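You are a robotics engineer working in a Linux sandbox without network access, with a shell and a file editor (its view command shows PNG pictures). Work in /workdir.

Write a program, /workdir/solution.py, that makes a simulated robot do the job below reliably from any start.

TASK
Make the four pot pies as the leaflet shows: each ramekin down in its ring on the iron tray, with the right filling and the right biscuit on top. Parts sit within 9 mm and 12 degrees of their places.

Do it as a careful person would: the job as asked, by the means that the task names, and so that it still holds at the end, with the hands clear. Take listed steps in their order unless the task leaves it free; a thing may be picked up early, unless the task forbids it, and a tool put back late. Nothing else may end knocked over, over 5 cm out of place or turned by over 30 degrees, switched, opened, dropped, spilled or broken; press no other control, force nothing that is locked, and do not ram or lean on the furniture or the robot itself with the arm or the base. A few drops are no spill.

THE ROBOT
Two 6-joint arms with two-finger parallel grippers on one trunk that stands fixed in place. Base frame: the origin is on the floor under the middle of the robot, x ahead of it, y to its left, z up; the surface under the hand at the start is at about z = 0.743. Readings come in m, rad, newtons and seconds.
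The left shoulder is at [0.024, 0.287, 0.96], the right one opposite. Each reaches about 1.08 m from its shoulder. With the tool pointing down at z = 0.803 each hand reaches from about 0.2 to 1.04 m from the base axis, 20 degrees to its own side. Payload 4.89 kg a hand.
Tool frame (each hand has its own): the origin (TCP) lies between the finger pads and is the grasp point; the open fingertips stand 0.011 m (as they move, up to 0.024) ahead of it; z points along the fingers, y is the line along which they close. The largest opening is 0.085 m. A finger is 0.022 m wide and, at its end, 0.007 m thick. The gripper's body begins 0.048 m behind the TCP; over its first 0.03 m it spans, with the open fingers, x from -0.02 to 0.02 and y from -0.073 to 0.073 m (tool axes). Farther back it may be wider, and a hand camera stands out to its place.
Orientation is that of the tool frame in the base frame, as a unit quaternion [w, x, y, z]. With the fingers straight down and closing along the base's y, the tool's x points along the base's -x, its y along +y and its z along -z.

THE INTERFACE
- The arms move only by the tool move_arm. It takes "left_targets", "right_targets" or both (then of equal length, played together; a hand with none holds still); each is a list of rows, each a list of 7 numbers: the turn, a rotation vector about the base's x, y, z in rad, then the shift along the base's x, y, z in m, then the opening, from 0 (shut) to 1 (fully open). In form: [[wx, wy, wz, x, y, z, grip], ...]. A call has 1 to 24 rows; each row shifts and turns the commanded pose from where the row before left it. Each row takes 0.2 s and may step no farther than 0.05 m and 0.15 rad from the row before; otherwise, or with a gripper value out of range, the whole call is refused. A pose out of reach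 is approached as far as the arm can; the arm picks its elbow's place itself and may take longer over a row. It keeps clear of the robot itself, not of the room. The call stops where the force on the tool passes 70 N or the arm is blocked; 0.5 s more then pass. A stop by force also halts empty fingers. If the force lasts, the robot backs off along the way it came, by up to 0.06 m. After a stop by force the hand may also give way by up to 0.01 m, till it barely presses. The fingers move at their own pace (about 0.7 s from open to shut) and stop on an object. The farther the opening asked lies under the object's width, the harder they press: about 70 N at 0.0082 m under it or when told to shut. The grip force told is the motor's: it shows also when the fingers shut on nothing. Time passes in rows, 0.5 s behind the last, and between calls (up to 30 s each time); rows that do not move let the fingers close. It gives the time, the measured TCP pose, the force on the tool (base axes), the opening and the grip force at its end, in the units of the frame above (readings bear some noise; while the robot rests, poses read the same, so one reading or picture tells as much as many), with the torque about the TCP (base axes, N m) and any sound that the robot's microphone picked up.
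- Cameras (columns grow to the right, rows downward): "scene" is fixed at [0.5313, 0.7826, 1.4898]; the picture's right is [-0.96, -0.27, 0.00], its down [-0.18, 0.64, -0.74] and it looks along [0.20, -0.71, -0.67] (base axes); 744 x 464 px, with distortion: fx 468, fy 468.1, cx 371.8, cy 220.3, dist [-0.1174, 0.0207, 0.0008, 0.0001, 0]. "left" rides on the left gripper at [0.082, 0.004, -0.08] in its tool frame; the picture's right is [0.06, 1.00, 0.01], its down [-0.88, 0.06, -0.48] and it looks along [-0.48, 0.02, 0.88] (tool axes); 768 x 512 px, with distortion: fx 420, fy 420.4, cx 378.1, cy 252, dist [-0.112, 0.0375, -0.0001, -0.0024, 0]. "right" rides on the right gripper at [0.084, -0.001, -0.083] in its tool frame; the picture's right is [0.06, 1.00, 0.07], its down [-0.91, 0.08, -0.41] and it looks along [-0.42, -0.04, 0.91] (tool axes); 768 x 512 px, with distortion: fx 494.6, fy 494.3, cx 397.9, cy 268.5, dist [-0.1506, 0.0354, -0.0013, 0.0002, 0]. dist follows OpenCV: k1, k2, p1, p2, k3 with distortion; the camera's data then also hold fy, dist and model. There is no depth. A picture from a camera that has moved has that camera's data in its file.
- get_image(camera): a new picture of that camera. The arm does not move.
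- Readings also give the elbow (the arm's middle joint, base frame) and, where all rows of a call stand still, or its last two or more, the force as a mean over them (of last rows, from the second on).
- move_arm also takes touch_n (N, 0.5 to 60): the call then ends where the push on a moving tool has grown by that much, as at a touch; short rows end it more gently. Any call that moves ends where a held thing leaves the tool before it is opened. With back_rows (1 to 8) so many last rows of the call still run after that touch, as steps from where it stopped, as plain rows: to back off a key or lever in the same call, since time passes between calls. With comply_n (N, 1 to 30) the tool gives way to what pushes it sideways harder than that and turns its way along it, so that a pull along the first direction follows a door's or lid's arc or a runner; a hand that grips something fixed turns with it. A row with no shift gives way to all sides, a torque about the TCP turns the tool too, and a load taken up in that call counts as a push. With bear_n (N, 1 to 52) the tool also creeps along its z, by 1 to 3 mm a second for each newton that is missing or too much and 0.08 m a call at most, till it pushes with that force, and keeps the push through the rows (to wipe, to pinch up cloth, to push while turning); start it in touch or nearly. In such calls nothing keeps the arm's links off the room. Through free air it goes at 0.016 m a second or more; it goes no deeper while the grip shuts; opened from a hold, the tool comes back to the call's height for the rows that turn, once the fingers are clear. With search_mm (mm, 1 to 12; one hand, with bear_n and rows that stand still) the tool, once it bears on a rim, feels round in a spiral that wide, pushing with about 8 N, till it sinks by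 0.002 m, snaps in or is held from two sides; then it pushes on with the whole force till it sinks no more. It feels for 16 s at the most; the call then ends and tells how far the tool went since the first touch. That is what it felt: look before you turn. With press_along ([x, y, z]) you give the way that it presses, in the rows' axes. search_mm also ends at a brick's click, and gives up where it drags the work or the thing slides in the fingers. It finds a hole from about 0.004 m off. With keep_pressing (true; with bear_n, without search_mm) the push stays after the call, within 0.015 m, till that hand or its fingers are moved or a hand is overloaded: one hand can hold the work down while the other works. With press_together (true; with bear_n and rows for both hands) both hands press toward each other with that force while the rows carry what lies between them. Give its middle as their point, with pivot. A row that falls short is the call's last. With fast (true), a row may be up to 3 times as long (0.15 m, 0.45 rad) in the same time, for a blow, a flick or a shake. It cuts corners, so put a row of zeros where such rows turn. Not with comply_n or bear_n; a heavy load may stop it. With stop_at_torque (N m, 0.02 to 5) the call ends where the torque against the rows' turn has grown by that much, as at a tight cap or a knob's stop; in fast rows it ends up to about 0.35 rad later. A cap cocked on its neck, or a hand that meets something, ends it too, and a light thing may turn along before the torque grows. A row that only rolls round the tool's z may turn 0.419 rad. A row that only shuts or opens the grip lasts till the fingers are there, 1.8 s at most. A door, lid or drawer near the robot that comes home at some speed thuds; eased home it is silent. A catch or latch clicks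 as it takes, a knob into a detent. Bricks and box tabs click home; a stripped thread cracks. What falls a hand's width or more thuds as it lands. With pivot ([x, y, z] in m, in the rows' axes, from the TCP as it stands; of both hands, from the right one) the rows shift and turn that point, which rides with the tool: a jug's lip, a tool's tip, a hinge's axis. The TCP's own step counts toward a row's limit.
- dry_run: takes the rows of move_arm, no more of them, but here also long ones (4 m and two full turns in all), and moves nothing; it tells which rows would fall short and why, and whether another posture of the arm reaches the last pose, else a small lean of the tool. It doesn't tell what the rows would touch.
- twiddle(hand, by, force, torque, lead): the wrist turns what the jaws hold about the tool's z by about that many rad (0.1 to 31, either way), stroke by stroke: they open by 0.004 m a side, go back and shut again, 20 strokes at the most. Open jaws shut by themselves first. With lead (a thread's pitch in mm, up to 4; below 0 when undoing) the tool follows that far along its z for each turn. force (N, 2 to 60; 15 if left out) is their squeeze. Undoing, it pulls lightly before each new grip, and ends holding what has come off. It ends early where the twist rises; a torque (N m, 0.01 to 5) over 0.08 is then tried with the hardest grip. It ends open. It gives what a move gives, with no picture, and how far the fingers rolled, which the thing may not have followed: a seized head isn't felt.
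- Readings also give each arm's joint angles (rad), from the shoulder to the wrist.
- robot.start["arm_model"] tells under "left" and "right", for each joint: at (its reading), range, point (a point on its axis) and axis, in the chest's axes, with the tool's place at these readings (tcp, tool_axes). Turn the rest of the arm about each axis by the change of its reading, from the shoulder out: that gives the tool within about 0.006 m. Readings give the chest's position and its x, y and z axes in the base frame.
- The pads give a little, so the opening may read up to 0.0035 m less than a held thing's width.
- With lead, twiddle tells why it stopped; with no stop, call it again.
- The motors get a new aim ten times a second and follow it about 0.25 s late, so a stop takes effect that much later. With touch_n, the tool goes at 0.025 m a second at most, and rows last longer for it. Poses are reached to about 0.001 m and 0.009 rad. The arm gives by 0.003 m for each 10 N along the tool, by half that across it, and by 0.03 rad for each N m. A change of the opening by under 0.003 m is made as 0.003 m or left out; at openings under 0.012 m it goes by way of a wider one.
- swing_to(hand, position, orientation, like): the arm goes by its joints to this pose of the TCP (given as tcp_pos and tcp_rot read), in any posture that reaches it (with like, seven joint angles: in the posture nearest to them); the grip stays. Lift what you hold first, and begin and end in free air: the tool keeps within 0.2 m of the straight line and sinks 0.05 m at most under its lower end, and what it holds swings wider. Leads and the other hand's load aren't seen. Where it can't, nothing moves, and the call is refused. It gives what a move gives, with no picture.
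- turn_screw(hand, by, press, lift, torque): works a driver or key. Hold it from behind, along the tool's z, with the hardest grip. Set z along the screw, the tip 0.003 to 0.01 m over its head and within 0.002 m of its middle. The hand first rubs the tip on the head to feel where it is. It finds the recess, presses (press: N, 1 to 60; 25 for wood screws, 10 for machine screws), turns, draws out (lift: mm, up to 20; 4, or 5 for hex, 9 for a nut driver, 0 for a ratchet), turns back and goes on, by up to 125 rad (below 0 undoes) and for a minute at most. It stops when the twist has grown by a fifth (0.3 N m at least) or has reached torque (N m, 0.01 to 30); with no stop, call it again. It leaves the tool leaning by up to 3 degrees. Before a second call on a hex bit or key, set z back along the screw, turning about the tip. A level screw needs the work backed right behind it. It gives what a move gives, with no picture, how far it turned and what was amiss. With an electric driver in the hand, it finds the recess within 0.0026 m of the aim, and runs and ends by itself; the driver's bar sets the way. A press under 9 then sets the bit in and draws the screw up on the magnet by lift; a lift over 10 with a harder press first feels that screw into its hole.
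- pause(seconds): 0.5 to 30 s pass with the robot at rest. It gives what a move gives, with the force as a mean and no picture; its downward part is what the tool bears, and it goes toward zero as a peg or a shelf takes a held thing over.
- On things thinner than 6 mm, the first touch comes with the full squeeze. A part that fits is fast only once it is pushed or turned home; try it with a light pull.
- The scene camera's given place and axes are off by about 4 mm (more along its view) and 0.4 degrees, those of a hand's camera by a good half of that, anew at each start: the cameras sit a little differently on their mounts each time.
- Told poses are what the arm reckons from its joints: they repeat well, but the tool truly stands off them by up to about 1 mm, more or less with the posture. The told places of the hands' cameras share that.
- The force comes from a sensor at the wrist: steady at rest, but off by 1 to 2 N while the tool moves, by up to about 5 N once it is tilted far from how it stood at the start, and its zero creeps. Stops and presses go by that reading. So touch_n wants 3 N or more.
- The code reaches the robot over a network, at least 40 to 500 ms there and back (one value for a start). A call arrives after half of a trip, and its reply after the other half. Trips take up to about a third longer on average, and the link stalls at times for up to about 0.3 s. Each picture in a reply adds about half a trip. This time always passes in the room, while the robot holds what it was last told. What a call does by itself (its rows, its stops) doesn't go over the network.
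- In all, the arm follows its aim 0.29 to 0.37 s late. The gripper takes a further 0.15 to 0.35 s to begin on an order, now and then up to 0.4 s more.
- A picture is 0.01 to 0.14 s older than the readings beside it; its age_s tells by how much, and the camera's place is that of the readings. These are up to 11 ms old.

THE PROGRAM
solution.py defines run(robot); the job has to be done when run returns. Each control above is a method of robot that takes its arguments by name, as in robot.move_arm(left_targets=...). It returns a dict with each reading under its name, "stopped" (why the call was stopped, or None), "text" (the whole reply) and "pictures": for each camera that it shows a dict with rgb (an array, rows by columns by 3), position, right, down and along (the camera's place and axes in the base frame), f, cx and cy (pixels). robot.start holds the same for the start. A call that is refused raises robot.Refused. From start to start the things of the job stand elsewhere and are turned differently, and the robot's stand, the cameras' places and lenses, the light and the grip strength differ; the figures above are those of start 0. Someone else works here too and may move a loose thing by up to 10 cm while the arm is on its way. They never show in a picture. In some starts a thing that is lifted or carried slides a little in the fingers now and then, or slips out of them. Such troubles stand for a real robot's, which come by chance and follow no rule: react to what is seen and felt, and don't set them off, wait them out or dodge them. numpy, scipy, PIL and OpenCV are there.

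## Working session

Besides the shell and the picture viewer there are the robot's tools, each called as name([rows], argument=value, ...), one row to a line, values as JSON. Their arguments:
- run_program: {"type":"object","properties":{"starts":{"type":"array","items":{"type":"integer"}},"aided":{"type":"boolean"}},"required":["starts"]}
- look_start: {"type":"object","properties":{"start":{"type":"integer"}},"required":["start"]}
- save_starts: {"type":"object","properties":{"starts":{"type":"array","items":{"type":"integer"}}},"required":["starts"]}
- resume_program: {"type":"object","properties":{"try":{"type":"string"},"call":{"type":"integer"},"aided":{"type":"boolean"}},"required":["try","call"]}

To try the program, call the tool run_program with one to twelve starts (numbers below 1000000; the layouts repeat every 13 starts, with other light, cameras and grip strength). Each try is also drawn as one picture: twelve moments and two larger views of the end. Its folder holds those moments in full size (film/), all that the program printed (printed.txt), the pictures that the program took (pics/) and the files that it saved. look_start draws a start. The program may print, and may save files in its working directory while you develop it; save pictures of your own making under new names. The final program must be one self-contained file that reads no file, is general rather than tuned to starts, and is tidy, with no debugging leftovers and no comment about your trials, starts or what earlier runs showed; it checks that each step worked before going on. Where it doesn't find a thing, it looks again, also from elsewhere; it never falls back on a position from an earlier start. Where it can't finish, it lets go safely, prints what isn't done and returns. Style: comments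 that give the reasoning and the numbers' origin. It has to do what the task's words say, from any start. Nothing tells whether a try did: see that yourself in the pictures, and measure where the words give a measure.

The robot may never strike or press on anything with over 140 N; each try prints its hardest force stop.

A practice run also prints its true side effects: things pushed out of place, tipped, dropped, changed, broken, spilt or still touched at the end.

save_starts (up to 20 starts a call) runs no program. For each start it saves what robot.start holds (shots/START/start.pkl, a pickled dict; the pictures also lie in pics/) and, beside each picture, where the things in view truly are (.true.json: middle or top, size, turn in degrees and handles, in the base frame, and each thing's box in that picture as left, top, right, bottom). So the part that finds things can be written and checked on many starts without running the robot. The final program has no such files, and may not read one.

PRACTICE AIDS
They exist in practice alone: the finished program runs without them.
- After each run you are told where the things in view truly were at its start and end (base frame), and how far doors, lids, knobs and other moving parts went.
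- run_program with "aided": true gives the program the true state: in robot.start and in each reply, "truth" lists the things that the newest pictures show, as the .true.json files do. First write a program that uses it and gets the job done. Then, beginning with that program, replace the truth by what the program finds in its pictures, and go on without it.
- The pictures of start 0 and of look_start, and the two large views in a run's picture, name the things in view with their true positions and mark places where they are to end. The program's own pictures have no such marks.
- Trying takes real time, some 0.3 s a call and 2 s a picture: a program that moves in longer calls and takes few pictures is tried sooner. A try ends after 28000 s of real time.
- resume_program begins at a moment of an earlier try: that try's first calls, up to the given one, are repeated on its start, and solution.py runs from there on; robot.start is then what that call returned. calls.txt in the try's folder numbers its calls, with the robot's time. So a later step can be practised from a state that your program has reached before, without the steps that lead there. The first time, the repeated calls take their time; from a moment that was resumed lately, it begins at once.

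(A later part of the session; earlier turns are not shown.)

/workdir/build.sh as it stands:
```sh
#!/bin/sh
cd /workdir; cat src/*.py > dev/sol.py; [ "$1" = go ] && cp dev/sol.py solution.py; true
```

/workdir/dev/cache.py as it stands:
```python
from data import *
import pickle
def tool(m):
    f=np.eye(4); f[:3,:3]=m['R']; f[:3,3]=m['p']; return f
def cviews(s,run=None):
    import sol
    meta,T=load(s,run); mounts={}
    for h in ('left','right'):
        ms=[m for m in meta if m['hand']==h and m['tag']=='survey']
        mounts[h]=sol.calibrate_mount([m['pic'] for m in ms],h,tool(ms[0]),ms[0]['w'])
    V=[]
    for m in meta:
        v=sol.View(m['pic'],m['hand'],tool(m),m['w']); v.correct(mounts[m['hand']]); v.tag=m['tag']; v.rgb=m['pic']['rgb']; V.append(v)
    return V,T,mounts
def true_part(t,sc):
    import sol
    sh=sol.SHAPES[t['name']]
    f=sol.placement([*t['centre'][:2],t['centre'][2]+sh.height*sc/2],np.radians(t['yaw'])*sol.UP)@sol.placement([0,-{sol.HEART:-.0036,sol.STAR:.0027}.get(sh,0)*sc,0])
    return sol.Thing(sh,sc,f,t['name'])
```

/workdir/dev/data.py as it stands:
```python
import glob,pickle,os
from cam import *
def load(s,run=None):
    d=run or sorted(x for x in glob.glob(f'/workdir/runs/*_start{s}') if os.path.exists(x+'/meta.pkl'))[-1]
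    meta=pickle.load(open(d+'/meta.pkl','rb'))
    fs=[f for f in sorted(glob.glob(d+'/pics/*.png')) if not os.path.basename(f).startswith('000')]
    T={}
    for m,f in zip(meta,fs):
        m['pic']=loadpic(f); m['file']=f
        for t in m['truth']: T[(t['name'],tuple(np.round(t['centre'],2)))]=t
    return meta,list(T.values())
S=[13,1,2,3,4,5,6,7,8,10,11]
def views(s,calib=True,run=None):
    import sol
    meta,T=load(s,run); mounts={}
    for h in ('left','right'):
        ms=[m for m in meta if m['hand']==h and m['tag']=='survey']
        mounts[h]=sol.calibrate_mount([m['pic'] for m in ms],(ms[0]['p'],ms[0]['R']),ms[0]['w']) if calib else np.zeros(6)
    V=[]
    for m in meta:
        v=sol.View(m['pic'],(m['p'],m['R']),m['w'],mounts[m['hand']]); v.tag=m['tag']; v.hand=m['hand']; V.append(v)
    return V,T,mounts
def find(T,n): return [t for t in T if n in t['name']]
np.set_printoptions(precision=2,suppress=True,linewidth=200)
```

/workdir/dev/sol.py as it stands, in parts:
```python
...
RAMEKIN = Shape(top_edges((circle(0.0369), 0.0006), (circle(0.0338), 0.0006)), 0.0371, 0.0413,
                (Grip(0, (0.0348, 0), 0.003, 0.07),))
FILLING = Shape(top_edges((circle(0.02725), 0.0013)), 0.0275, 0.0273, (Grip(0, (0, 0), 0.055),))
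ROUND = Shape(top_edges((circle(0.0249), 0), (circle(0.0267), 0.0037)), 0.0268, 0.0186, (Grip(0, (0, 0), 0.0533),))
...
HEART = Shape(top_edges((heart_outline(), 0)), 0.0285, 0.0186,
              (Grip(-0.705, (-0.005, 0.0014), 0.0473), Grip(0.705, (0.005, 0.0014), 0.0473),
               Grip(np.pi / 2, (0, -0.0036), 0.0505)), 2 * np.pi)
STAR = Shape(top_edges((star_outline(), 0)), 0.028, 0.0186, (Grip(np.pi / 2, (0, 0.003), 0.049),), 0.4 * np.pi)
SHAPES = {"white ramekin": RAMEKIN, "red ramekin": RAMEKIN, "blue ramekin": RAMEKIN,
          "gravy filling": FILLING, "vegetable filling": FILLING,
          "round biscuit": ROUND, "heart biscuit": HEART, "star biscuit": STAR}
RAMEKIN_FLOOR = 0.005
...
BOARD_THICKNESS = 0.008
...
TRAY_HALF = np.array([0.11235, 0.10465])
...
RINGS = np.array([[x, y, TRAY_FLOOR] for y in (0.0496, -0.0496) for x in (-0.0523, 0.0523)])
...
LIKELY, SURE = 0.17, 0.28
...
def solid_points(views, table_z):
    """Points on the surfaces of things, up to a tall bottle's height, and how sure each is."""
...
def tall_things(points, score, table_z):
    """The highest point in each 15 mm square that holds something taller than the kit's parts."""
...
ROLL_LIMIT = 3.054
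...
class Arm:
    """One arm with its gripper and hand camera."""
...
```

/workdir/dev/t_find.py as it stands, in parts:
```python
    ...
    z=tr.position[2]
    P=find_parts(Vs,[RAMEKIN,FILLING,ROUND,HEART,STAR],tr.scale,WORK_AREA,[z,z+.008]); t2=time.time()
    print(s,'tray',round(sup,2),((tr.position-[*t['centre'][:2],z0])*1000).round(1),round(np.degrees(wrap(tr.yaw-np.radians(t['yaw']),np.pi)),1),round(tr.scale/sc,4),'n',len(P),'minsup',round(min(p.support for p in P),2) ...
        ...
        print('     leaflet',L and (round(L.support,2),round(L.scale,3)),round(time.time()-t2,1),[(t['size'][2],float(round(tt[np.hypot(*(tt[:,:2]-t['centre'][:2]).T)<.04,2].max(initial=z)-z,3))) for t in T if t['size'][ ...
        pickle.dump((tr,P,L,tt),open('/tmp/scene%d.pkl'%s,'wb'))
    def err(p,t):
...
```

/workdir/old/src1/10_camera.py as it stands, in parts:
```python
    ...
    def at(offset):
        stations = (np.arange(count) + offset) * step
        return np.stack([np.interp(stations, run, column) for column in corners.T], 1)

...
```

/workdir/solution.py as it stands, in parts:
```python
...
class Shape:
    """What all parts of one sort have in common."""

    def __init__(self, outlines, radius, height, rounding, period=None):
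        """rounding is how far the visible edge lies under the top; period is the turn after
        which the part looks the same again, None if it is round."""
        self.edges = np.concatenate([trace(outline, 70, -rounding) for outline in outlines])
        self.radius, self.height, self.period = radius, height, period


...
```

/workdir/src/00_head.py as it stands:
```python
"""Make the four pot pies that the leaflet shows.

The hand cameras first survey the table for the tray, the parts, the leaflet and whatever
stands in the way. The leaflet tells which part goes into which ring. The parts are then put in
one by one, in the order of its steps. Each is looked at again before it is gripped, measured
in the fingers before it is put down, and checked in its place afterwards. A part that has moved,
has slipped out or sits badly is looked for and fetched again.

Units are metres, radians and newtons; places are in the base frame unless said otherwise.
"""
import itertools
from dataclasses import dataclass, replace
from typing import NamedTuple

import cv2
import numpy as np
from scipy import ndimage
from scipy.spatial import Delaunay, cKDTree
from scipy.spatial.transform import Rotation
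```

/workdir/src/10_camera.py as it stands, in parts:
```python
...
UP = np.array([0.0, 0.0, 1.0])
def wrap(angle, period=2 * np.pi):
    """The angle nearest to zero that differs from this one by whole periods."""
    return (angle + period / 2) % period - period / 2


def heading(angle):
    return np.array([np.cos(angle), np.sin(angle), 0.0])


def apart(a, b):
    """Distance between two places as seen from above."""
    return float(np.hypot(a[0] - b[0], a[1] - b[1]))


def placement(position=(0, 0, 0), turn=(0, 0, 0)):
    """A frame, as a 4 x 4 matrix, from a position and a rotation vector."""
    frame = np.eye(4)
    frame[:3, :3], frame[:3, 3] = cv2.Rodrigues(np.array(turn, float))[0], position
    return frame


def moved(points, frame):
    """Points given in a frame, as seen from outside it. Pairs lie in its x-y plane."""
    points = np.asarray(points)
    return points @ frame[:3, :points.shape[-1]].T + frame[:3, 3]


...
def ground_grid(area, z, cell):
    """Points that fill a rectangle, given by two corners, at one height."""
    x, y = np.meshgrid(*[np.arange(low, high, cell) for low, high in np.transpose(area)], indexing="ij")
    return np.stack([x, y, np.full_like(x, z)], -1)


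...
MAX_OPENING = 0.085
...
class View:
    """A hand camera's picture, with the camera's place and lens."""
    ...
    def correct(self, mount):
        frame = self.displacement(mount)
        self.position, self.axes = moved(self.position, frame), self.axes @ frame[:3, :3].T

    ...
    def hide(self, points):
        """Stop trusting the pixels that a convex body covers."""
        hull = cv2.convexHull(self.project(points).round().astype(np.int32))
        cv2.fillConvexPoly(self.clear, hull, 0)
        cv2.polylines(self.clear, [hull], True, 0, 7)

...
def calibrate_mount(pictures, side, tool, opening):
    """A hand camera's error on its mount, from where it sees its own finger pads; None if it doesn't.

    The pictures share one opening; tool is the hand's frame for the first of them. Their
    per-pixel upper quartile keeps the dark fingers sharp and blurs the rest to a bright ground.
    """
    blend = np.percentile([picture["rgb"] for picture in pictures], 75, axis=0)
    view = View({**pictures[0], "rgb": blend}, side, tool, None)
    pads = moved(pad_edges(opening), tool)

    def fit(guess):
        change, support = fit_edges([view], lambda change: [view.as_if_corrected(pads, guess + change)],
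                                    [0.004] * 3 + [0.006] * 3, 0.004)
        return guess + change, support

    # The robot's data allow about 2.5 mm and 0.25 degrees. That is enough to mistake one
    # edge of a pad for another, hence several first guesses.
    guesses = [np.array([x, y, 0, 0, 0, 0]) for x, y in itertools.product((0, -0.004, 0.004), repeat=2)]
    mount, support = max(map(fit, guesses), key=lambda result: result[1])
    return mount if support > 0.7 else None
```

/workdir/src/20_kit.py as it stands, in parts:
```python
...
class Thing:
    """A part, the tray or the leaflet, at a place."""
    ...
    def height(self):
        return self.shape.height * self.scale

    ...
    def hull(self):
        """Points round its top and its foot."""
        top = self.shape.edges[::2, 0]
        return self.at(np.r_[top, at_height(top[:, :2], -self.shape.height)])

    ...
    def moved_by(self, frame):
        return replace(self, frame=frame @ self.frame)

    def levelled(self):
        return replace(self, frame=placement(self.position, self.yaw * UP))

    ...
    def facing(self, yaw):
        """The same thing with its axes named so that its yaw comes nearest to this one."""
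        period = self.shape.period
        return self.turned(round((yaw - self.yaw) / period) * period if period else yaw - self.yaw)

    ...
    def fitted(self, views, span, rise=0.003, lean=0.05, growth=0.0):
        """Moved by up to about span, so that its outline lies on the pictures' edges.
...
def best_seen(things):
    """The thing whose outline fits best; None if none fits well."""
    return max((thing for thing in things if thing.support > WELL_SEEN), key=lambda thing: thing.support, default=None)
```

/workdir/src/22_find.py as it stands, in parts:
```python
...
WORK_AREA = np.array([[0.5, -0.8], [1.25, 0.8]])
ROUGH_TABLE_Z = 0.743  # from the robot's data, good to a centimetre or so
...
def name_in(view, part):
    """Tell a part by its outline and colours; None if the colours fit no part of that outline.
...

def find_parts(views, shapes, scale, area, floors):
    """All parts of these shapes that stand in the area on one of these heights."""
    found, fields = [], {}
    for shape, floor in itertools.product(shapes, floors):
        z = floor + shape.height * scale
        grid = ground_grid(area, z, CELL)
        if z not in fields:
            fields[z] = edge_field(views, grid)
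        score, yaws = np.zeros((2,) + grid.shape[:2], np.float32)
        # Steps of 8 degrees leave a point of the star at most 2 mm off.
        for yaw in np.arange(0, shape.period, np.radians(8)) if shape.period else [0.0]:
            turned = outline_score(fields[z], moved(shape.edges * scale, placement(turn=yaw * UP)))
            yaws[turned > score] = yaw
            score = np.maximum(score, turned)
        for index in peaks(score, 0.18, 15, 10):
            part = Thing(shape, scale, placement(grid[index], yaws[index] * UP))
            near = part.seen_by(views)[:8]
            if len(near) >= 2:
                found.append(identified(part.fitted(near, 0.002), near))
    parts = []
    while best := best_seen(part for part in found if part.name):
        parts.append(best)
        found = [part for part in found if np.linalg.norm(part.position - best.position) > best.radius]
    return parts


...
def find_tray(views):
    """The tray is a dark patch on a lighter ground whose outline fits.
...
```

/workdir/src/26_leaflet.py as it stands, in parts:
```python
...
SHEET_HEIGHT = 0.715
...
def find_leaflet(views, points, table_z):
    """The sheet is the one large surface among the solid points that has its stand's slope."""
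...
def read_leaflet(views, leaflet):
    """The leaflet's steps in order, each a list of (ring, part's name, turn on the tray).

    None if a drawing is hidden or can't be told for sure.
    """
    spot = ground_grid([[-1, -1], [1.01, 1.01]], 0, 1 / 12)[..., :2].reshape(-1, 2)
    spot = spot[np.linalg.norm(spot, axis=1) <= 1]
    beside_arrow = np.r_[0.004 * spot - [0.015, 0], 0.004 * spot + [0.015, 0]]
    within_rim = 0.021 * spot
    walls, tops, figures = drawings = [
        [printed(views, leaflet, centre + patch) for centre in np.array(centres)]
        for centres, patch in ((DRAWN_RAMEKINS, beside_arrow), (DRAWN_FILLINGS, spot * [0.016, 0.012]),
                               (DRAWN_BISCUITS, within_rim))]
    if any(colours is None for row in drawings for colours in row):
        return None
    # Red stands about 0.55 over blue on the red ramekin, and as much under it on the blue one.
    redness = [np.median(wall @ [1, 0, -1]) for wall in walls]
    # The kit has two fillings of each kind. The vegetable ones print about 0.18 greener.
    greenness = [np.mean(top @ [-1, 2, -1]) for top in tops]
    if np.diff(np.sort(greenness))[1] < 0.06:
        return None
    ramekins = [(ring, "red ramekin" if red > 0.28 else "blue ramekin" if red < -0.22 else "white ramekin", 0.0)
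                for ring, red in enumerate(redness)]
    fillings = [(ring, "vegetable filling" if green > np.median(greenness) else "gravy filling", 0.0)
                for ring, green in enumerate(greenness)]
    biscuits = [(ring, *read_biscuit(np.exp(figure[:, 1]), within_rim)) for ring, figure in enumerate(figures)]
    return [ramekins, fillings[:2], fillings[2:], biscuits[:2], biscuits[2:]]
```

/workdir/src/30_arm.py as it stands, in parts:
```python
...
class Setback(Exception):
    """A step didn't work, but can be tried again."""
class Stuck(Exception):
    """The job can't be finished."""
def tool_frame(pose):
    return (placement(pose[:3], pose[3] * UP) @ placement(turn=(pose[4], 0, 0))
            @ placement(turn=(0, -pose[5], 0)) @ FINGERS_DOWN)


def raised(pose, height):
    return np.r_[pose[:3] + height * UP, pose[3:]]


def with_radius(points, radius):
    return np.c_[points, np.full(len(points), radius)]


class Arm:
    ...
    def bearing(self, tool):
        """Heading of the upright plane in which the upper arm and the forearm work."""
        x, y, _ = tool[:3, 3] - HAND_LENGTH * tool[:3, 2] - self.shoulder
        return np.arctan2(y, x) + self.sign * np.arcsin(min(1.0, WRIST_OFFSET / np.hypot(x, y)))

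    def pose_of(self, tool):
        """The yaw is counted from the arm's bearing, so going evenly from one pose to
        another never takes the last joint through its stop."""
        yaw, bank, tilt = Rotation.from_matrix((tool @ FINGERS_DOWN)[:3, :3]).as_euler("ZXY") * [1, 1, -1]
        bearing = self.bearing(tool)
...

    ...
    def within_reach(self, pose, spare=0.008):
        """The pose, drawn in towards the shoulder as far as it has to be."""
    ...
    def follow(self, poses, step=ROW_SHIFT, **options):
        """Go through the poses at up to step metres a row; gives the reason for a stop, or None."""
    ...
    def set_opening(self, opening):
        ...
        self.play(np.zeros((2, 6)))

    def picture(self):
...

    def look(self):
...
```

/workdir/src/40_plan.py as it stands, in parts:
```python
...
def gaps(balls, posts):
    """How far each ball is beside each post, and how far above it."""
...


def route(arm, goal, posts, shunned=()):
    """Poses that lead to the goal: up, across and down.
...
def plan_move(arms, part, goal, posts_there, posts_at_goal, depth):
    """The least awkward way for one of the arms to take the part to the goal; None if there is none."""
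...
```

```bash
cd /workdir && python - <<'EOF'
p='/workdir/src/26_leaflet.py'; s=open(p).read()
s=s.replace('''"""The leaflet's steps in order, each a list of (ring, part's name, turn on the tray).
''','''"""(ring, part's name, turn on the tray) for each part, in the order of the leaflet's steps.
''')
s=s.replace("return [ramekins, fillings[:2], fillings[2:], biscuits[:2], biscuits[2:]]","return ramekins + fillings + biscuits")
open(p,'w').write(s)
p='/workdir/src/10_camera.py'; s=open(p).read()
s=s.replace("sees its own finger pads; None if it doesn't.","sees its own finger pads; zero if it doesn't.").replace("return mount if support > 0.7 else None","return mount if support > 0.7 else np.zeros(6)")
open(p,'w').write(s)
p='/workdir/src/22_find.py'; s=open(p).read()
s=s.replace('''def find_parts(views, shapes, scale, area, floors):
    """All parts of these shapes that stand''','''def find_parts(views, scale, area, floors):
    """All parts that stand''').replace("itertools.product(shapes, floors)","itertools.product(dict.fromkeys(SHAPES.values()), floors)")
open(p,'w').write(s)
p='/workdir/dev/t_find.py'; s=open(p).read()
s=s.replace("[RAMEKIN,FILLING,ROUND,HEART,STAR],","")
open(p,'w').write(s)
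EOF
cat > src/50_table.py <<'EOF'


# ---------------------------------------------------------------- what is where

TALLEST = 0.28  # a sauce bottle, with some to spare
# How far under a part's top the fingers reach: half a ramekin's wall, and as little of
# the food as holds it well, since the fingers can't follow it into the ramekin.
RAMEKIN_DEPTH, FOOD_DEPTH = 0.019, 0.010
RIM_CLEARANCE = 0.0045  # of the fingertips when they let go of food; a tilt takes up to 2.5 mm of it


def sits_at(part, goal):
    """The task allows 9 mm and 12 degrees; what the cameras may be off by is taken away from that.

    A ramekin that rests on its ring's rim leans by only 6 degrees, so it gets a closer limit.
    """
    return (part.name == goal.name and apart(part.position, goal.position) < 0.007
            and abs(part.position[2] - goal.position[2]) < 0.006
            and abs(wrap(part.facing(goal.yaw).yaw - goal.yaw)) < np.radians(9)
            and part.slant < np.radians(4 if part.shape is RAMEKIN else 9))


class Table:
    """What the cameras have found on the table, and what the leaflet asks for."""

    def __init__(self):
        self.tray = self.leaflet = self.tall = None
        self.parts, self.recipe = [], []

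    @property
    def z(self):
        return self.tray.position[2]

    def goals(self):
        """Each part as it is to sit in the end."""
        floors = RINGS.copy()
        for ring, name, turn in self.recipe:
            shape, scale = SHAPES[name], self.tray.scale
            top = (floors[ring] + shape.height * UP) * scale
            floors[ring, 2] += RAMEKIN_FLOOR if shape is RAMEKIN else shape.height
            yield Thing(shape, scale, self.tray.frame @ placement(top, turn * UP), name)

    def open_goals(self):
        return [goal for goal in self.goals() if not any(sits_at(part, goal) for part in self.parts)]

    def loose(self):
        return [part for part in self.parts if not any(sits_at(part, goal) for goal in self.goals())]

    def lacks_parts(self):
        return bool(Counter(goal.name for goal in self.goals()) - Counter(part.name for part in self.parts))

    def stack_at(self, place):
        return [part for part in self.parts if apart(part.position, place) < 0.015]

    def add(self, found):
        """Take in those of the parts that aren't known yet."""
        self.parts += [part for part in found if not any(
            known.shape is part.shape and np.linalg.norm(known.position - part.position) < 0.015
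            for known in self.parts)]

    def renew(self, tray, views):
        """Start afresh from a survey. Only what can't be seen again is kept: pies already filled."""
        loose = self.loose()
        self.parts = [part.moved_by(tray.frame @ np.linalg.inv(self.tray.frame))
                      for filling in self.parts if filling.shape is FILLING and filling not in loose
                      for part in self.stack_at(filling.position)]
        self.tray = tray
        self.add(find_parts(views, tray.scale, WORK_AREA, [self.z, self.z + BOARD_THICKNESS]))
        points, score = solid_points(views, self.z)
        self.leaflet = find_leaflet(views, points[score > SURE], self.z)
        self.tall = tall_things(points, score, self.z)

    def posts(self, floor, without=(), wary=True):
        """Everything as posts, with one so wide that it stands for a floor at the given height.

        A thin neck or a clear cap may go unseen, so when wary, strange things count as 0.1 m taller.
        """
        posts = [[0, 0, floor, 10]]
        posts += [[*part.position[:2], part.hull()[:, 2].max(), part.radius] for part in self.parts if part not in without]
        handles = self.tray.at(list(itertools.product((-0.14, -0.122, 0.122, 0.14), np.linspace(-0.035, 0.035, 5), [0.024])))
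        sheet, tall = np.zeros((0, 3)), self.tall
        if self.leaflet:
            sheet = self.leaflet.at(list(itertools.product(np.linspace(-0.5, 0.5, 12), np.linspace(0, SHEET_HEIGHT, 6))))
            tall = tall[cKDTree(sheet).query(tall)[0] > 0.04]
        if wary:
            tall = tall + np.outer(np.clip(self.z + TALLEST - tall[:, 2], 0, 0.1), UP)
        # Of a bottle only the cap may have been seen, so it is taken to be 35 mm wider all round.
        return np.r_[posts, with_radius(handles, 0.01), with_radius(sheet + 0.01 * UP, 0.02),
                     with_radius(tall + 0.015 * UP, 0.035)]

    def route_posts(self):
        """Loose parts may have been moved meanwhile, so the floor is as high as the highest of them."""
        if not self.tray:
            return np.array([[0, 0, ROUGH_TABLE_Z + TALLEST + 0.02, 10]])
        return self.posts(max([self.z + 0.03] + [part.position[2] for part in self.loose()]))

    def free_spots(self):
        """Places to put a part down for a while. Between things that stand on the table, there is table."""
        known = [part.position for part in self.parts] + list(self.tray.at(1.6 * RINGS))
        known += [self.leaflet.position] if self.leaflet else []
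        spots = ground_grid(WORK_AREA, self.z, 0.03).reshape(-1, 3)
        spots = spots[Delaunay(np.array(known)[:, :2]).find_simplex(spots[:, :2]) >= 0]
        room = 0.05  # a ramekin's radius and a finger
        off_tray = np.abs(moved(spots, np.linalg.inv(self.tray.frame))[:, :2]) > TRAY_HALF * self.tray.scale + room
        clear = gaps(with_radius(spots, room), self.posts(self.z)[1:])[0] > 0
        return spots[off_tray.any(1) & clear.all(1)]

    def plan(self, arms, part, goal):
        """How one arm takes the part to where it is let go over the goal; None if neither can."""
        stack = self.stack_at(goal.position)
        usual = RAMEKIN_DEPTH if part.shape is RAMEKIN else FOOD_DEPTH
        # Half the depth is for a part that hardly stands out, such as a biscuit on a pie.
        for depth, wary in ((usual, True), (usual, False), (usual / 2, False)):
            drop = max([0] + [base.position[2] + RIM_CLEARANCE + depth - goal.position[2]
                              for base in stack if base.shape is RAMEKIN and base is not part])
            plan = plan_move(arms, part, goal.moved_by(placement(drop * UP)),
                             self.posts(self.z, [part], wary), self.posts(self.z, [part, *stack], wary), depth)
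            if plan:
                return plan
        return None

    def plan_relay(self, arms, part, goal):
        """How to take the part to a free spot from which it can go on to the goal; None if there is no way."""
        spots = sorted(self.free_spots(), key=lambda spot: max(apart(spot, arm.shoulder) for arm in arms))
        for spot, yaw in itertools.product(spots[:30:3], (goal.yaw, part.yaw)):
            # The spot may be on the board. If it isn't, the part drops by the board's thickness.
            between = replace(part, frame=placement(spot + (BOARD_THICKNESS + part.height) * UP, yaw * UP))
            if (plan := self.plan(arms, part, between)) and self.plan(arms, between, goal):
                return plan
        return None
EOF
cat > src/60_job.py <<'EOF'


# ---------------------------------------------------------------- the job

MAX_SURVEYS = 4
MAX_MOVES = 45  # twelve parts, relays, and a good many second tries
PLACE_HOVER = 0.035  # over where a part is let go: a filling then clears the rim by 2 cm


def survey_poses(arm, offset):
    """Two rows of views over the arm's half of the table, with the camera looking nearly straight down.

    For the far row the hand is turned round, which puts the camera 0.16 m farther out.
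    """
    row = (offset + 0.1 * np.arange(7)) * arm.sign
    near = [[0.72, y, 1.17, 0, 0, np.radians(-12)] for y in row]
    far = [[0.88, y, 1.16, arm.bearing(tool_frame([0.88, y, 1.16, 0, 0, 0])) - arm.sign * (ROLL_LIMIT - 0.17),
            0, np.radians(-25)] for y in row[::-1]]
    return [arm.within_reach(pose, 0.02) for pose in near + far]


def confirmed(part, view):
    """The part as this view shows it; None if it isn't there, or is something else."""
    seen = best_seen([part.fitted([view], 0.006), part.fitted([view], 0.003)])
    return seen if seen and name_in(view, seen) == part.name else None


def grip_food(arm, part, width):
    """Close until the food is held with a few newtons, well under the 7 N that dent it.

    A biscuit pushes back by about 5 N for each millimetre, a filling by 0.5 N.
    """
    first, more = (0.0045, 0.0012) if part.shape is FILLING else (0.0008, 0.0005)
    for opening in width - first - more * np.arange(6):
        arm.set_opening(opening)
        if arm.squeeze > 2.0:
            return
        arm.set_opening(opening + 0.004)  # the gripper makes no step under 3 mm


def holds(arm):
    """On a ramekin the jaws are told to shut, and then show their force even when they are empty."""
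    return arm.squeeze > 0.7 and arm.opening > 0.002


def find_load(arm, view):
    """The held part as the view shows it, which may have slid or swivelled between the pads."""
    def slid(x, z, angle):
        return arm.load.moved_by(arm.tool @ placement((x, 0, z), (0, angle, 0))).fitted([view], 0.006, lean=0.1)

    slides = itertools.product((0, -0.008, 0.008), (0, 0.007), (0, -0.25, 0.25))
    return best_seen(slid(*slide) for slide in slides) if holds(arm) else None


class Cook:
    """Does the job, with one arm at a time."""

    def __init__(self, robot):
        self.arms = [Arm(robot, "left"), Arm(robot, "right")]
        self.arm = self.arms[1]  # the one that may be over the table
        self.table = Table()
        self.surveys = 0
        self.tray_in_doubt = False
        self.taken_at = None  # the pose in which the held part was gripped

    def go(self, arm, pose, all_the_way=True):
        """Bring the arm to the pose, or else only as far down towards it as is safe in any case."""
        if arm is not self.arm:  # the arms don't avoid each other
            self.go(self.arm, self.arm.rest)
            self.arm = arm
        # Food that slipped into the wrong ramekin could not be fished out again.
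        shunned = [part.position for part in self.table.parts if arm.load and apart(part.position, pose) > 0.03
                   and part.shape is RAMEKIN]
        poses = route(arm, pose, self.table.route_posts(), shunned)
        if stop := arm.follow(poses if all_the_way else poses[:-1], 0.025 if arm.load else ROW_SHIFT):
            raise Setback(f"the {arm.side} arm stopped on its way: {stop}")

    def look_from(self, arm, position, yaw, tilt):
        arm.asked_opening = MAX_OPENING
        self.go(arm, arm.within_reach([*position, yaw, 0, tilt]), all_the_way=False)
        return arm.look()

    def nearest_arm(self, place):
        return min(self.arms, key=lambda arm: apart(arm.shoulder, place))

    def survey(self):
        """Look over the whole table, each time from other places."""
        if self.surveys == MAX_SURVEYS:
            raise Stuck("the tray or the leaflet can't be found")
        offset = 0.05 - 0.025 * self.surveys
        self.surveys += 1
        views = []
        for arm in self.arms:
            arm.asked_opening = MAX_OPENING
            pictures, own = [], []
            for pose in survey_poses(arm, offset):
                self.go(arm, pose, all_the_way=False)
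                pictures.append(arm.picture())
                own.append(View(pictures[-1], arm.side, arm.tool, arm.opening))
            arm.mount = calibrate_mount(pictures, arm.side, own[0].tool, arm.opening)
            for view in own:
                view.correct(arm.mount)
            views += own
        if found := find_tray(views):
            tray, mounts = found
            for arm in self.arms:
                arm.mount = arm.mount + mounts[arm.side]
            for view in views:
                view.correct(mounts[view.side])
            # The tray is the same after a half turn. Its front is the side that faces the robot.
            self.table.renew(tray.facing(self.table.tray.yaw if self.table.tray else -np.pi / 2), views)
        self.tray_in_doubt = not found

    def read(self):
        """Read the leaflet from close by, from at least two sides since the fingers hide some of it."""
        leaflet, views = self.table.leaflet, []
        middle, yaw = leaflet.at([0, SHEET_HEIGHT / 2]), leaflet.yaw + np.pi / 2
        for back, right in ((0.2, 0), (0.2, 0.11), (0.2, -0.08), (0.26, 0.05), (0.16, 0.06), (0.16, -0.03)):
            position = middle - back * heading(yaw) + right * heading(leaflet.yaw) + back * UP
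            views.append(self.look_from(self.nearest_arm(middle), position, yaw, np.radians(28)))
            leaflet = leaflet.fitted(views, 0.005, lean=0.02, growth=0.02)
            if len(views) > 1 and (recipe := read_leaflet(views, leaflet)):
                return recipe
        raise Stuck("the leaflet can't be read")

    def look_around(self, place):
        """Find the parts within 0.16 m of a place, also those that lie on the tray or on other parts."""
        arm, table = self.nearest_arm(place), self.table
        above = np.r_[place[:2], table.z + 0.24]
        yaw = arm.bearing(tool_frame([*above, 0, 0, 0]))
        views = [self.look_from(arm, above + 0.06 * heading(yaw + turn), yaw, np.radians(-10))
                 for turn in np.arange(4) * np.pi / 2]
        floors = table.z + np.array([0, BOARD_THICKNESS, 0.018, 0.028, 0.038, 0.048])
        table.add(find_parts(views, table.tray.scale, [place[:2] - 0.16, place[:2] + 0.16], floors))

    def take(self, plan, known):
        """Grip the part where it is now."""
        arm = plan.arm
        arm.asked_opening = min(plan.width + FINGER_ROOM, MAX_OPENING)
        self.go(arm, raised(arm.pose_of(plan.part.frame @ plan.hold), HOVER))
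        self.table.parts.remove(known)
        part = confirmed(known.facing(plan.part.yaw), arm.look())
        if not part:
            raise Setback(f"the {known.name} isn't where it was")
        self.taken_at = arm.pose_of(part.levelled().frame @ plan.hold)
        if arm.follow([raised(self.taken_at, 0.035)]) or arm.follow([self.taken_at], 0.004, touch_n=5):
            raise Setback(f"the fingers met something at the {part.name}")
        if part.shape is RAMEKIN:
            arm.set_opening(0)
        else:
            grip_food(arm, part, plan.width)
        if not holds(arm):
            raise Setback(f"the fingers missed the {part.name}")
        arm.load = part.moved_by(np.linalg.inv(arm.tool))

    def aim(self, goal, view):
        """The goal, corrected by how this view shows the ramekin or the tray that it rests on."""
        table = self.table
        if min(apart(goal.position, ring) for ring in table.tray.at(RINGS)) > 0.015:
            return goal  # only a free spot
        if goal.shape is RAMEKIN:
            for part in table.parts:
                view.hide(part.hull())
            base = table.tray.fitted([view], 0.003, rise=0, lean=0)
            correction = base.frame @ np.linalg.inv(table.tray.frame)
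        else:
            rim = next(part for part in table.stack_at(goal.position) if part.shape is RAMEKIN)
            base = rim.fitted([view], 0.003, rise=0, lean=0)
            correction = placement((base.position - goal.position) * [1, 1, 0])
        if base.support < 0.6:
            self.tray_in_doubt = True
            raise Setback(f"the place for the {goal.name} isn't where it was")
        return goal.moved_by(correction)

    def put(self, plan):
        """Carry the held part to its goal, put it down there and see where it has come to sit."""
        arm = plan.arm
        planned = arm.pose_of(plan.goal.frame @ plan.hold)
        self.go(arm, raised(planned, PLACE_HOVER))
        view = arm.look()
        held = find_load(arm, view)
        if not held:
            raise Setback(f"the {plan.part.name} isn't in the fingers as it was gripped")
        view.hide(held.hull())
        goal = self.aim(plan.goal, view)
        turn = placement(turn=wrap(goal.yaw - held.yaw) * UP)
        pose = arm.pose_of(placement(goal.foot) @ turn @ placement(-held.foot) @ arm.tool)
        if held.shape is not RAMEKIN:
            pose[2] = planned[2]  # what counts is the fingertips' height over the rim
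        self.set_down(pose)
        resting = next((open_goal for open_goal in self.table.open_goals() if open_goal.name == goal.name
                        and apart(open_goal.position, goal.position) < 0.015), goal)
        part = confirmed(goal.moved_by(placement((resting.position - goal.position) * UP)), arm.look())
        if not part:
            raise Setback(f"the {goal.name} isn't where it was put")
        self.table.add([part])

    def set_down(self, pose):
        """Lower the held part to the pose, a ramekin until it bears, then let go and rise."""
        arm = self.arm
        stop = arm.follow([np.r_[pose[:2], arm.pose[2], pose[3:]], raised(pose, 0.016)], 0.01)
        if not stop and arm.load.shape is RAMEKIN:
            arm.follow([raised(pose, -BOARD_THICKNESS - 0.004)], 0.002, touch_n=4)
        elif not stop:
            arm.follow([pose], 0.003, touch_n=4)
        self.let_go()

    def let_go(self):
        arm = self.arm
        arm.set_opening(arm.opening + 0.012)
        arm.load = None
        arm.follow([arm.within_reach(raised(arm.pose, HOVER))], 0.02)

    def put_back(self):
        """Empty the hand after a setback. What it still holds goes back where it came from."""
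        if self.arm.load and holds(self.arm):
            with contextlib.suppress(Setback):  # it slipped out on the way
                self.go(self.arm, raised(self.taken_at, PLACE_HOVER))
                return self.set_down(self.taken_at)
        return self.let_go()

    def fetch(self, goal):
        """Bring a part to the goal, or at least to where the other arm can take it on."""
        parts = sorted((part for part in self.table.loose() if part.name == goal.name),
                       key=lambda part: apart(part.position, goal.position))
        if not parts:
            raise Stuck(f"no {goal.name} can be found")
        for planner, part in itertools.product((self.table.plan, self.table.plan_relay), parts):
            if plan := planner(self.arms, part, goal):
                self.take(plan, part)
                return self.put(plan)
        raise Stuck(f"no {goal.name} can be reached")

    def make_pies(self):
        table = self.table
        while not table.leaflet:
            self.survey()
        table.recipe = self.read()
        for _ in range(MAX_MOVES):
            while self.tray_in_doubt or table.lacks_parts() and self.surveys < MAX_SURVEYS:
                self.survey()
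            if not table.open_goals():
                # A last look: biscuits that still sit right vouch for what is under them.
                table.parts = [part for part in table.parts if "biscuit" not in part.name]
                self.look_around(table.tray.position)
                if not table.open_goals():
                    return
                continue
            try:
                self.fetch(table.open_goals()[0])
            except Setback as setback:
                print(f"Looking again, because {setback}.")
                self.put_back()
                self.look_around(self.arm.pose)
        raise Stuck("too many steps have gone wrong")


def run(robot):
    cook = Cook(robot)
    try:
        cook.make_pies()
        print("The four pies are made.")
    except (Stuck, Setback, robot.Refused) as reason:
        left = ", ".join(goal.name for goal in cook.table.open_goals()) or "all parts"
        print(f"Not finished, because {reason}. Not in place: {left}.")
    with contextlib.suppress(Setback, robot.Refused):
        if cook.arm.load:
            cook.put_back()
        cook.go(cook.arm, cook.arm.rest)
EOF
sed -i 's/^import itertools/import contextlib\nimport itertools\nfrom collections import Counter/' src/00_head.py
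./build.sh; cd dev; (python t_find.py 14 15 16 17 18 19 > /tmp/a.txt 2>&1 &  python t_find.py 20 21 22 23 24 25 > /tmp/b.txt 2>&1; wait); grep -h -E "tray|MISS|EXTRA|leaflet|Error" /tmp/a.txt /tmp/b.txt
```

```text
14 tray 0.89 [-1.  -0.2  0.1] 0.2 1.0002 n 12 minsup 0.84 t 1.6 12.4
     leaflet (np.float64(0.95), np.float64(0.393)) 5.2 [(0.109, 0.116), (0.191, 0.192)]
15 tray 0.88 [-0.7  0.3  0.8] 0.4 0.9982 n 12 minsup 0.9 t 1.5 12.4
     leaflet (np.float64(0.99), np.float64(0.437)) 6.1 [(0.225, 0.224)]
16 tray 0.9 [-0.  -0.3 -0.2] 0.4 1.0016 n 12 minsup 0.85 t 1.1 11.9
     leaflet (np.float64(1.0), np.float64(0.43)) 5.6 [(0.106, 0.102), (0.191, 0.238), (0.148, 0.154)]
17 tray 0.9 [-0.9  0.5 -0.9] -0.2 1.0015 n 12 minsup 0.85 t 1.3 12.0
     leaflet (np.float64(0.99), np.float64(0.4)) 5.3 [(0.092, 0.095), (0.148, 0.175), (0.106, 0.105)]
18 tray 0.88 [-1.   0.6 -0.7] 0.4 0.9998 n 12 minsup 0.84 t 1.3 12.7
     leaflet (np.float64(1.0), np.float64(0.453)) 6.7 [(0.225, 0.228), (0.148, 0.15)]
19 tray 0.88 [ 0.3 -1.1  0.5] 0.0 0.998 n 12 minsup 0.78 t 1.6 12.3
     leaflet (np.float64(1.0), np.float64(0.418)) 5.3 [(0.092, 0.098)]
20 tray 0.89 [-0.4 -0.1  1.1] -0.2 0.999 n 12 minsup 0.76 t 1.7 12.6
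     leaflet (np.float64(1.0), np.float64(0.454)) 5.6 [(0.256, 0.259), (0.191, 0.192)]
21 tray 0.88 [ 0.2 -0.8 -0.6] 0.1 1.0005 n 12 minsup 0.9 t 1.6 12.2
     leaflet (np.float64(1.0), np.float64(0.439)) 6.6 [(0.106, 0.102)]
22 tray 0.89 [0.2 0.3 0.8] 0.3 1.0009 n 12 minsup 0.84 t 1.5 12.2
     leaflet (np.float64(1.0), np.float64(0.451)) 5.5 []
23 tray 0.88 [0.3 0.2 0.1] -0.3 0.9993 n 12 minsup 0.85 t 1.5 12.1
     leaflet (np.float64(0.99), np.float64(0.417)) 5.4 [(0.256, 0.259)]
24 tray 0.88 [ 0.3  0.4 -0.6] 0.0 1.0012 n 12 minsup 0.84 t 1.5 12.4
     leaflet (np.float64(1.0), np.float64(0.418)) 6.4 [(0.191, 0.15)]
25 tray 0.88 [-1.6  0.8  0.9] -0.1 0.9963 n 12 minsup 0.85 t 1.8 13.1
     leaflet (np.float64(0.98), np.float64(0.448)) 6.5 [(0.191, 0.192)]
```

```bash
cd /workdir && cat > dev/t_plan.py <<'EOF'
from cache import *
from sol import *
import sys,time
class R:
    start={f'{s}_{k}':v for s,g in (('left',1),('right',-1)) for k,v in dict(tcp_rot=[0,0,1,0],tcp_pos=[.5,.52*g,1.15],grip_width=.085,gripper_force=0).items()}
F={0:'VGGV',7:'VGGV',2:'GVVG',6:'GVVG',3:'VVGG',8:'VVGG',12:'VVGG'}
for s in map(int,sys.argv[1:]):
    tr,P,L,tt=pickle.load(open('/tmp/scene%d.pkl'%s,'rb'))
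    T=Table(); T.tray=tr.facing(-np.pi/2); T.parts=P; T.leaflet=L; T.tall=tt
    T.recipe=[(i,c+' ramekin',0.) for i,c in enumerate(['white','white','red','blue'])]+[(i,{'V':'vegetable','G':'gravy'}[c]+' filling',0.) for i,c in enumerate(F.get(s%13,'GGVV'))]+[(i,c+' biscuit',0.) for i,c in enumerate(['round','round','heart','star'])]
    arms=[Arm(R,'left'),Arm(R,'right')]; out=[]; t0=time.time(); tr_=0
    while T.open_goals():
        goal=T.open_goals()[0]
        parts=sorted((p for p in T.loose() if p.name==goal.name),key=lambda p:apart(p.position,goal.position))
        for planner,part in itertools.product((T.plan,T.plan_relay),parts):
            if plan:=planner(arms,part,goal): break
        if not plan: out.append('STUCK '+goal.name); T.parts.remove(part); T.parts.append(goal); continue
        a=plan.arm; T.parts.remove(part)
        a.pose=a.pose_of(plan.part.frame@plan.hold); a.load=replace(plan.part,frame=np.linalg.inv(plan.hold)); a.asked_opening=plan.width
        g=raised(a.pose_of(plan.goal.frame@plan.hold),PLACE_HOVER); t1=time.time()
        r=route(a,g,T.route_posts()); tr_+=time.time()-t1; up=r[:,2].max()-a.pose[2]; a.pose=g; a.load=None
        relay=planner!=T.plan
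        T.parts.append(plan.goal if relay else goal)
        out.append('%s%s%s:%s%+d c%.1f h%d'%('RELAY ' if relay else '',goal.name[0],goal.name.split()[1][0],a.side[0].upper(),round(np.degrees(g[5])),plan.cost-abs(g[5]),up*1000))
    print(s,'%.0fs %.0fs'%(time.time()-t0,tr_),' | '.join(out))
EOF
cd dev; (python t_plan.py 14 15 16 17 18 19 > /tmp/a.txt 2>&1 &  python t_plan.py 20 21 22 23 24 25 > /tmp/b.txt 2>&1; wait); cat /tmp/a.txt /tmp/b.txt
```

```text
14 3s 2s wr:L+0 c0.0 h58 | wr:L+0 c0.0 h58 | rr:L+0 c0.0 h57 | br:L+0 c0.0 h54 | gf:L+0 c0.0 h62 | gf:R-10 c0.1 h60 | vf:L+0 c0.0 h61 | vf:R+0 c0.0 h61 | rb:R+0 c0.0 h69 | rb:R-20 c0.0 h70 | hb:L+10 c0.1 h71 | sb:R-10 c0.3 h80
15 2s 1s wr:R+0 c0.0 h57 | wr:L+0 c0.0 h56 | rr:L+30 c0.1 h58 | br:L+0 c0.0 h51 | gf:R+0 c0.1 h61 | vf:R+0 c0.0 h62 | vf:R+10 c0.1 h62 | gf:R+0 c0.0 h61 | rb:R+0 c0.1 h71 | rb:R+0 c0.0 h71 | hb:R+10 c0.1 h72 | sb:R+0 c0.1 h75
16 4s 2s wr:L+0 c0.0 h59 | wr:L+0 c0.0 h55 | rr:L+0 c0.0 h55 | br:L+0 c0.0 h60 | vf:L+10 c0.8 h226 | vf:R-20 c0.3 h61 | gf:R-10 c0.0 h60 | gf:R-20 c0.1 h68 | rb:L-38 c0.1 h70 | rb:R-20 c0.3 h69 | hb:R-10 c0.1 h71 | sb:R+0 c0.3 h78
17 4s 2s wr:L+0 c0.0 h59 | wr:L+0 c0.0 h60 | rr:L+0 c0.0 h60 | br:L+10 c0.0 h59 | gf:R+10 c0.2 h59 | gf:R+10 c0.0 h59 | vf:L+0 c0.0 h60 | vf:R+0 c0.0 h60 | rb:R+30 c1.3 h304 | rb:R+0 c0.2 h88 | hb:R+0 c0.0 h70 | sb:R+0 c0.2 h78
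18 3s 2s wr:L+0 c0.0 h55 | wr:L+0 c0.0 h54 | rr:L+0 c0.0 h57 | br:L-30 c0.0 h49 | gf:R+0 c0.0 h59 | gf:R+0 c0.0 h59 | vf:L+0 c0.1 h60 | vf:R+10 c0.0 h59 | rb:R+0 c0.0 h68 | rb:R+0 c0.0 h68 | hb:R+10 c0.1 h69 | sb:R+0 c0.3 h77
19 2s 1s wr:L+0 c0.0 h58 | wr:L+0 c0.0 h63 | rr:L+0 c0.0 h58 | br:L+0 c0.0 h64 | gf:L+0 c0.0 h60 | vf:L+0 c0.0 h62 | vf:R+10 c0.1 h61 | gf:R+0 c0.0 h60 | rb:R-10 c0.0 h70 | rb:R+0 c0.0 h70 | hb:L+0 c0.0 h72 | sb:R+0 c0.2 h80
20 3s 2s wr:L+0 c0.0 h61 | wr:L+0 c0.0 h66 | rr:L+0 c0.0 h59 | br:L+0 c0.0 h67 | vf:L+20 c0.2 h64 | gf:L+10 c0.1 h64 | gf:R+0 c0.1 h63 | vf:R+0 c0.0 h64 | rb:L+10 c0.0 h73 | rb:R+20 c0.0 h73 | hb:R+10 c0.0 h74 | sb:R+0 c0.0 h75
21 2s 1s wr:L+0 c0.0 h55 | wr:L+0 c0.0 h55 | rr:L+0 c0.0 h54 | br:L+0 c0.0 h52 | vf:R+10 c0.0 h61 | vf:R+0 c0.0 h60 | gf:R+10 c0.1 h59 | gf:R+0 c0.0 h60 | rb:R+10 c0.0 h69 | rb:R+0 c0.0 h69 | hb:R+10 c0.1 h70 | sb:R+0 c0.3 h79
22 2s 1s wr:L+20 c0.0 h65 | wr:L+20 c0.1 h63 | rr:L+0 c0.0 h64 | br:R+0 c0.0 h41 | gf:L+20 c0.1 h68 | gf:R+0 c0.6 h60 | vf:R+0 c0.0 h60 | vf:R+0 c0.1 h60 | rb:R+20 c0.0 h69 | rb:R+0 c0.1 h68 | hb:R+0 c0.1 h70 | sb:R+0 c0.3 h78
23 3s 1s wr:L+0 c0.0 h63 | wr:L+0 c0.0 h66 | rr:L+0 c0.0 h60 | br:L+0 c0.0 h64 | gf:L-20 c0.0 h61 | gf:R+20 c0.1 h62 | vf:L+0 c0.1 h63 | vf:R+0 c0.0 h63 | rb:R+30 c0.0 h73 | rb:R+20 c0.0 h72 | hb:R+0 c0.2 h82 | sb:R+0 c0.2 h82
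24 2s 1s wr:L+0 c0.0 h56 | wr:L+0 c0.0 h56 | rr:L+0 c0.0 h57 | br:L+0 c0.0 h50 | gf:L+0 c0.1 h61 | gf:R+20 c0.1 h68 | vf:L+0 c0.0 h61 | vf:R+0 c0.1 h61 | rb:R+20 c0.3 h78 | rb:R+0 c0.0 h69 | hb:L+0 c0.1 h71 | sb:R+0 c0.4 h79
25 3s 1s wr:L+0 c0.1 h68 | wr:L+10 c0.1 h67 | rr:R+0 c0.1 h52 | br:R+0 c0.0 h66 | vf:R+0 c0.1 h63 | vf:R+10 c0.0 h63 | gf:R+10 c0.0 h62 | gf:R+30 c0.0 h69 | rb:R+0 c0.0 h72 | rb:R+10 c0.0 h72 | hb:R+0 c0.0 h74 | sb:R+0 c0.0 h74
```

```bash
cd /workdir && cat > dev/debug.py <<'EOF'


# ---- dev logging
import time as _time
np.set_printoptions(precision=1, suppress=True, linewidth=200)
def _wrap(owner, name, after):
    f = getattr(owner, name) if not isinstance(owner, dict) else owner[name]
    def g(*a, **k):
        r = f(*a, **k); after(r, *a, **k); return r
    if isinstance(owner, dict): owner[name] = g
    else: setattr(owner, name, g)
def _d(p, q):
    return 'None' if p is None else '%s yaw %.1f sl %.1f sup %.2f' % ((p.position - q.position) * 1000, np.degrees(wrap(p.yaw - q.yaw)), np.degrees(p.slant), p.support)
_G = globals(); _S = dict(pics=0, t=0, calls=0)
def _note(r, arm, reply):
    _S['t'] = reply['time_s']; _S['f'] = np.array(reply[arm.side + '_force']); _S['calls'] += 1
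    if 'thud' in reply.get('text', '') or 'ound' in reply.get('text', ''): print('   SOUND', [l for l in reply['text'].split('\n') if 'thud' in l or 'ound' in l])
_wrap(Arm, 'note', _note)
def _pic(r, arm): _S['pics'] += 1; _S['calls'] += 1
_wrap(Arm, 'picture', _pic)
def _fol(r, arm, poses, *a, **k):
    e = arm.pose - poses[-1]
    if r or np.abs(e[:3]).max() > .002: print('   follow', e[:3] * 1000, np.degrees(e[3:]), _S['f'], r and r[:60])
_wrap(Arm, 'follow', _fol)
_wrap(_G, 'confirmed', lambda r, part, view: print('   confirmed', part.name, 'pic', _S['pics'], _d(r, part), '' if r else (_d(q := part.fitted([view], .006), part), name_in(view, q))))
_wrap(_G, 'find_load', lambda r, arm, view: print('   load pic', _S['pics'], _d(r, arm.load.moved_by(arm.tool)), 'F %.1f w %.1f' % (arm.squeeze, arm.opening * 1000)))
_wrap(_G, 'grip_food', lambda r, arm, part, width: print('   grip under %.1f read %.1f F %.1f' % ((width - arm.asked_opening) * 1000, (width - arm.opening) * 1000, arm.squeeze)))
_wrap(Cook, 'aim', lambda r, c, goal, view: print('   aim', _d(r, goal)))
_wrap(Cook, 'read', lambda r, c: print('recipe', _S['pics'], [(n[:1] + n.split()[1][:1], round(np.degrees(t))) for _, n, t in r]))
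_wrap(Cook, 'survey', lambda r, c: print('survey', c.table.tray and (c.table.tray.position * 1000, round(np.degrees(c.table.tray.yaw), 1), round(c.table.tray.scale, 3)), len(c.table.parts), [a.mount[:3] * 1000 for a in c.arms]))
_wrap(Cook, 'look_around', lambda r, c, place: print('around', _S['pics'], place[:2] * 1000, len(c.table.parts), [(p.name, p.position * 1000, round(np.degrees(p.slant))) for p in c.table.loose() if apart(p.position, place) < .2]))
_wrap(Table, 'plan', lambda r, t, arms, part, goal: print('t %.0f call %d plan' % (_S['t'], _S['calls'] - 2), part.name, part.position * 1000, r and (r.arm.side, round(r.cost, 2), np.degrees(r.arm.pose_of(r.part.frame @ r.hold)[3:]), np.degrees(r.arm.pose_of(r.goal.frame @ r.hold)[3:4]))))
EOF
cat > build.sh <<'EOF'
#!/bin/sh
cd /workdir; cat src/*.py > dev/sol.py
[ "$1" = go ] && cp dev/sol.py solution.py
[ "$1" = dbg ] && cat dev/sol.py dev/debug.py > solution.py
true
EOF
./build.sh dbg; python -c "import solution"
```

```text
(no output)
```

run_program(starts=[21])

```text
start 21: the program ran to its end; ended at 809 s after 394 calls; force stops 0; side effects: none; picture: runs/008_start21/film.png
truly, at the start (base frame, m): iron pie tray middle [0.813, 0.013, 0.744], turned -165.0 degrees; white ramekin middle [0.681, 0.255, 0.753], turned -80.0 degrees; white ramekin middle [0.828, 0.362, 0.753], turned 142.0 degrees; red ramekin middle [0.671, 0.388, 0.753], turned 26.0 degrees; blue ramekin middle [0.833, 0.216, 0.753], turned -34.0 degrees; vegetable filling middle [0.681, -0.209, 0.754], turned -86.0 degrees; vegetable filling middle [0.796, -0.173, 0.754], turned -145.0 degrees; gravy filling middle [0.809, -0.298, 0.754], turned 14.0 degrees; gravy filling middle [0.93, -0.283, 0.754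], turned -78.0 degrees; round biscuit middle [0.774, -0.364, 0.75], turned -30.0 degrees; round biscuit middle [0.874, -0.172, 0.75], turned 66.0 degrees; heart biscuit middle [0.712, -0.294, 0.75], turned 149.0 degrees; star biscuit middle [0.822, -0.474, 0.742], turned 169.0 degrees; pastry board middle [0.813, -0.277, 0.737], turned -85.0 degrees
truly, at the end (base frame, m): iron pie tray middle [0.813, 0.013, 0.744], turned -165.0 degrees; white ramekin middle [0.878, -0.02, 0.758], turned -79.0 degrees; white ramekin middle [0.776, -0.048, 0.758], turned 142.0 degrees; red ramekin middle [0.851, 0.073, 0.758], turned 26.0 degrees; blue ramekin middle [0.75, 0.046, 0.758], turned -36.0 degrees; vegetable filling middle [0.872, -0.028, 0.805], turned -160.0 degrees; vegetable filling middle [0.879, -0.017, 0.768], turned -172.0 degrees; gravy filling middle [0.809, -0.298, 0.754], turned 14.0 degrees; gravy filling middle [0.93, -0.283, 0.754], turned -78.0 degrees; round biscuit middle [0.774, -0.364, 0.75], turned -30.0 degrees; round biscuit middle [0.874, -0.172, 0.75], turned 66.0 degrees; heart biscuit middle [0.712, -0.294, 0.75], turned 149.0 degrees; star biscuit middle [0.822, -0.474, 0.742], turned 169.0 degrees
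1 0.1] yaw -0.0 sl 1.3 sup 1.00 
   grip under 5.7 read 6.0 F 4.4
   load pic 135 [ 3.6  7.3 -7.2] yaw -0.0 sl 6.6 sup 1.00 F 3.8 w 48.1
   aim [-0.3 -1.2  0. ] yaw 0.0 sl 0.0 sup 0.00
   follow [-0.1  0.1 11.4] [-0.2 -0.1  0. ] [ 0.  -0.9 -0.3] stopped in row 4 (right hand): the force on the tool changed
   confirmed vegetable filling pic 136 None ('[1.4 0.5 0.3] yaw -0.0 sl 2.7 sup 0.61', None)
Looking again, because the vegetable filling isn't where it was put.
around 140 [869.8 -33.6] 12 [('round biscuit', array([ 874.2, -172.5,  757.9]), 1), ('vegetable filling', array([ 839.8, -115.2,  759.3]), 4), ('heart biscuit', array([1004.5,   50.4,  766.2]), 5)]
t 709 call 350 plan vegetable filling [ 839.8 -115.2  759.3] ('right', np.float64(0.21), array([105.,   0.,  10.]), array([60.1]))
   confirmed vegetable filling pic 141 [-0.3  0.2 -0.6] yaw -0.0 sl 1.4 sup 0.97 
   grip under 4.5 read 4.1 F 2.8
   load pic 142 [ 3.3  9.4 -7. ] yaw 0.0 sl 2.4 sup 0.98 F 2.1 w 50.0
   aim [-0.5 -1.2  0. ] yaw 0.0 sl 0.0 sup 0.00
   follow [-0.1 -0.4  0.8] [0.2 0.  0. ] [-0.7 -0.8  0.9] stopped in row 5 (right hand): the held thing left the tool;
   confirmed vegetable filling pic 143 None ('[ 0.6 -0.9  1.5] yaw -0.0 sl 4.4 sup 0.53', None)
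Looking again, because the vegetable filling isn't where it was put.
around 147 [869.3 -33.8] 12 [('round biscuit', array([ 874.2, -172.5,  757.9]), 1), ('heart biscuit', array([1004.5,   50.4,  766.2]), 5), ('vegetable filling', array([ 841.5, -116.5,  759.2]), 3)]
t 752 call 371 plan vegetable filling [ 841.5 -116.5  759.2] ('right', np.float64(0.21), array([105.,   0.,  10.]), array([60.1]))
   confirmed vegetable filling pic 148 [-0.2 -0.6  1.2] yaw -0.0 sl 1.7 sup 0.97 
   grip under 4.5 read 3.6 F 3.7
   load pic 149 [ 2.3  6.5 -6.4] yaw 0.0 sl 2.9 sup 0.98 F 3.0 w 50.0
   aim [-0.2 -1.2  0. ] yaw 0.0 sl 0.0 sup 0.00
   follow [-0.6 -0.1  1.1] [-0.   0.1  0.1] [ 0.1 -0.6  0.7] stopped in row 4 (right hand): the held thing left the tool;
   confirmed vegetable filling pic 150 None ('[ 0.9 -2.5  4.8] yaw 0.0 sl 2.7 sup 0.57', None)
Looking again, because the vegetable filling isn't where it was put.
around 154 [870.8 -31.3] 11 [('round biscuit', array([ 874.2, -172.5,  757.9]), 1), ('heart biscuit', array([1004.5,   50.4,  766.2]), 5)]
Not finished, because no vegetable filling can be found. Not in place: vegetable filling, vegetable filling, gravy filling, gravy filling, heart biscuit, heart biscuit, heart biscuit, star biscuit.
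```

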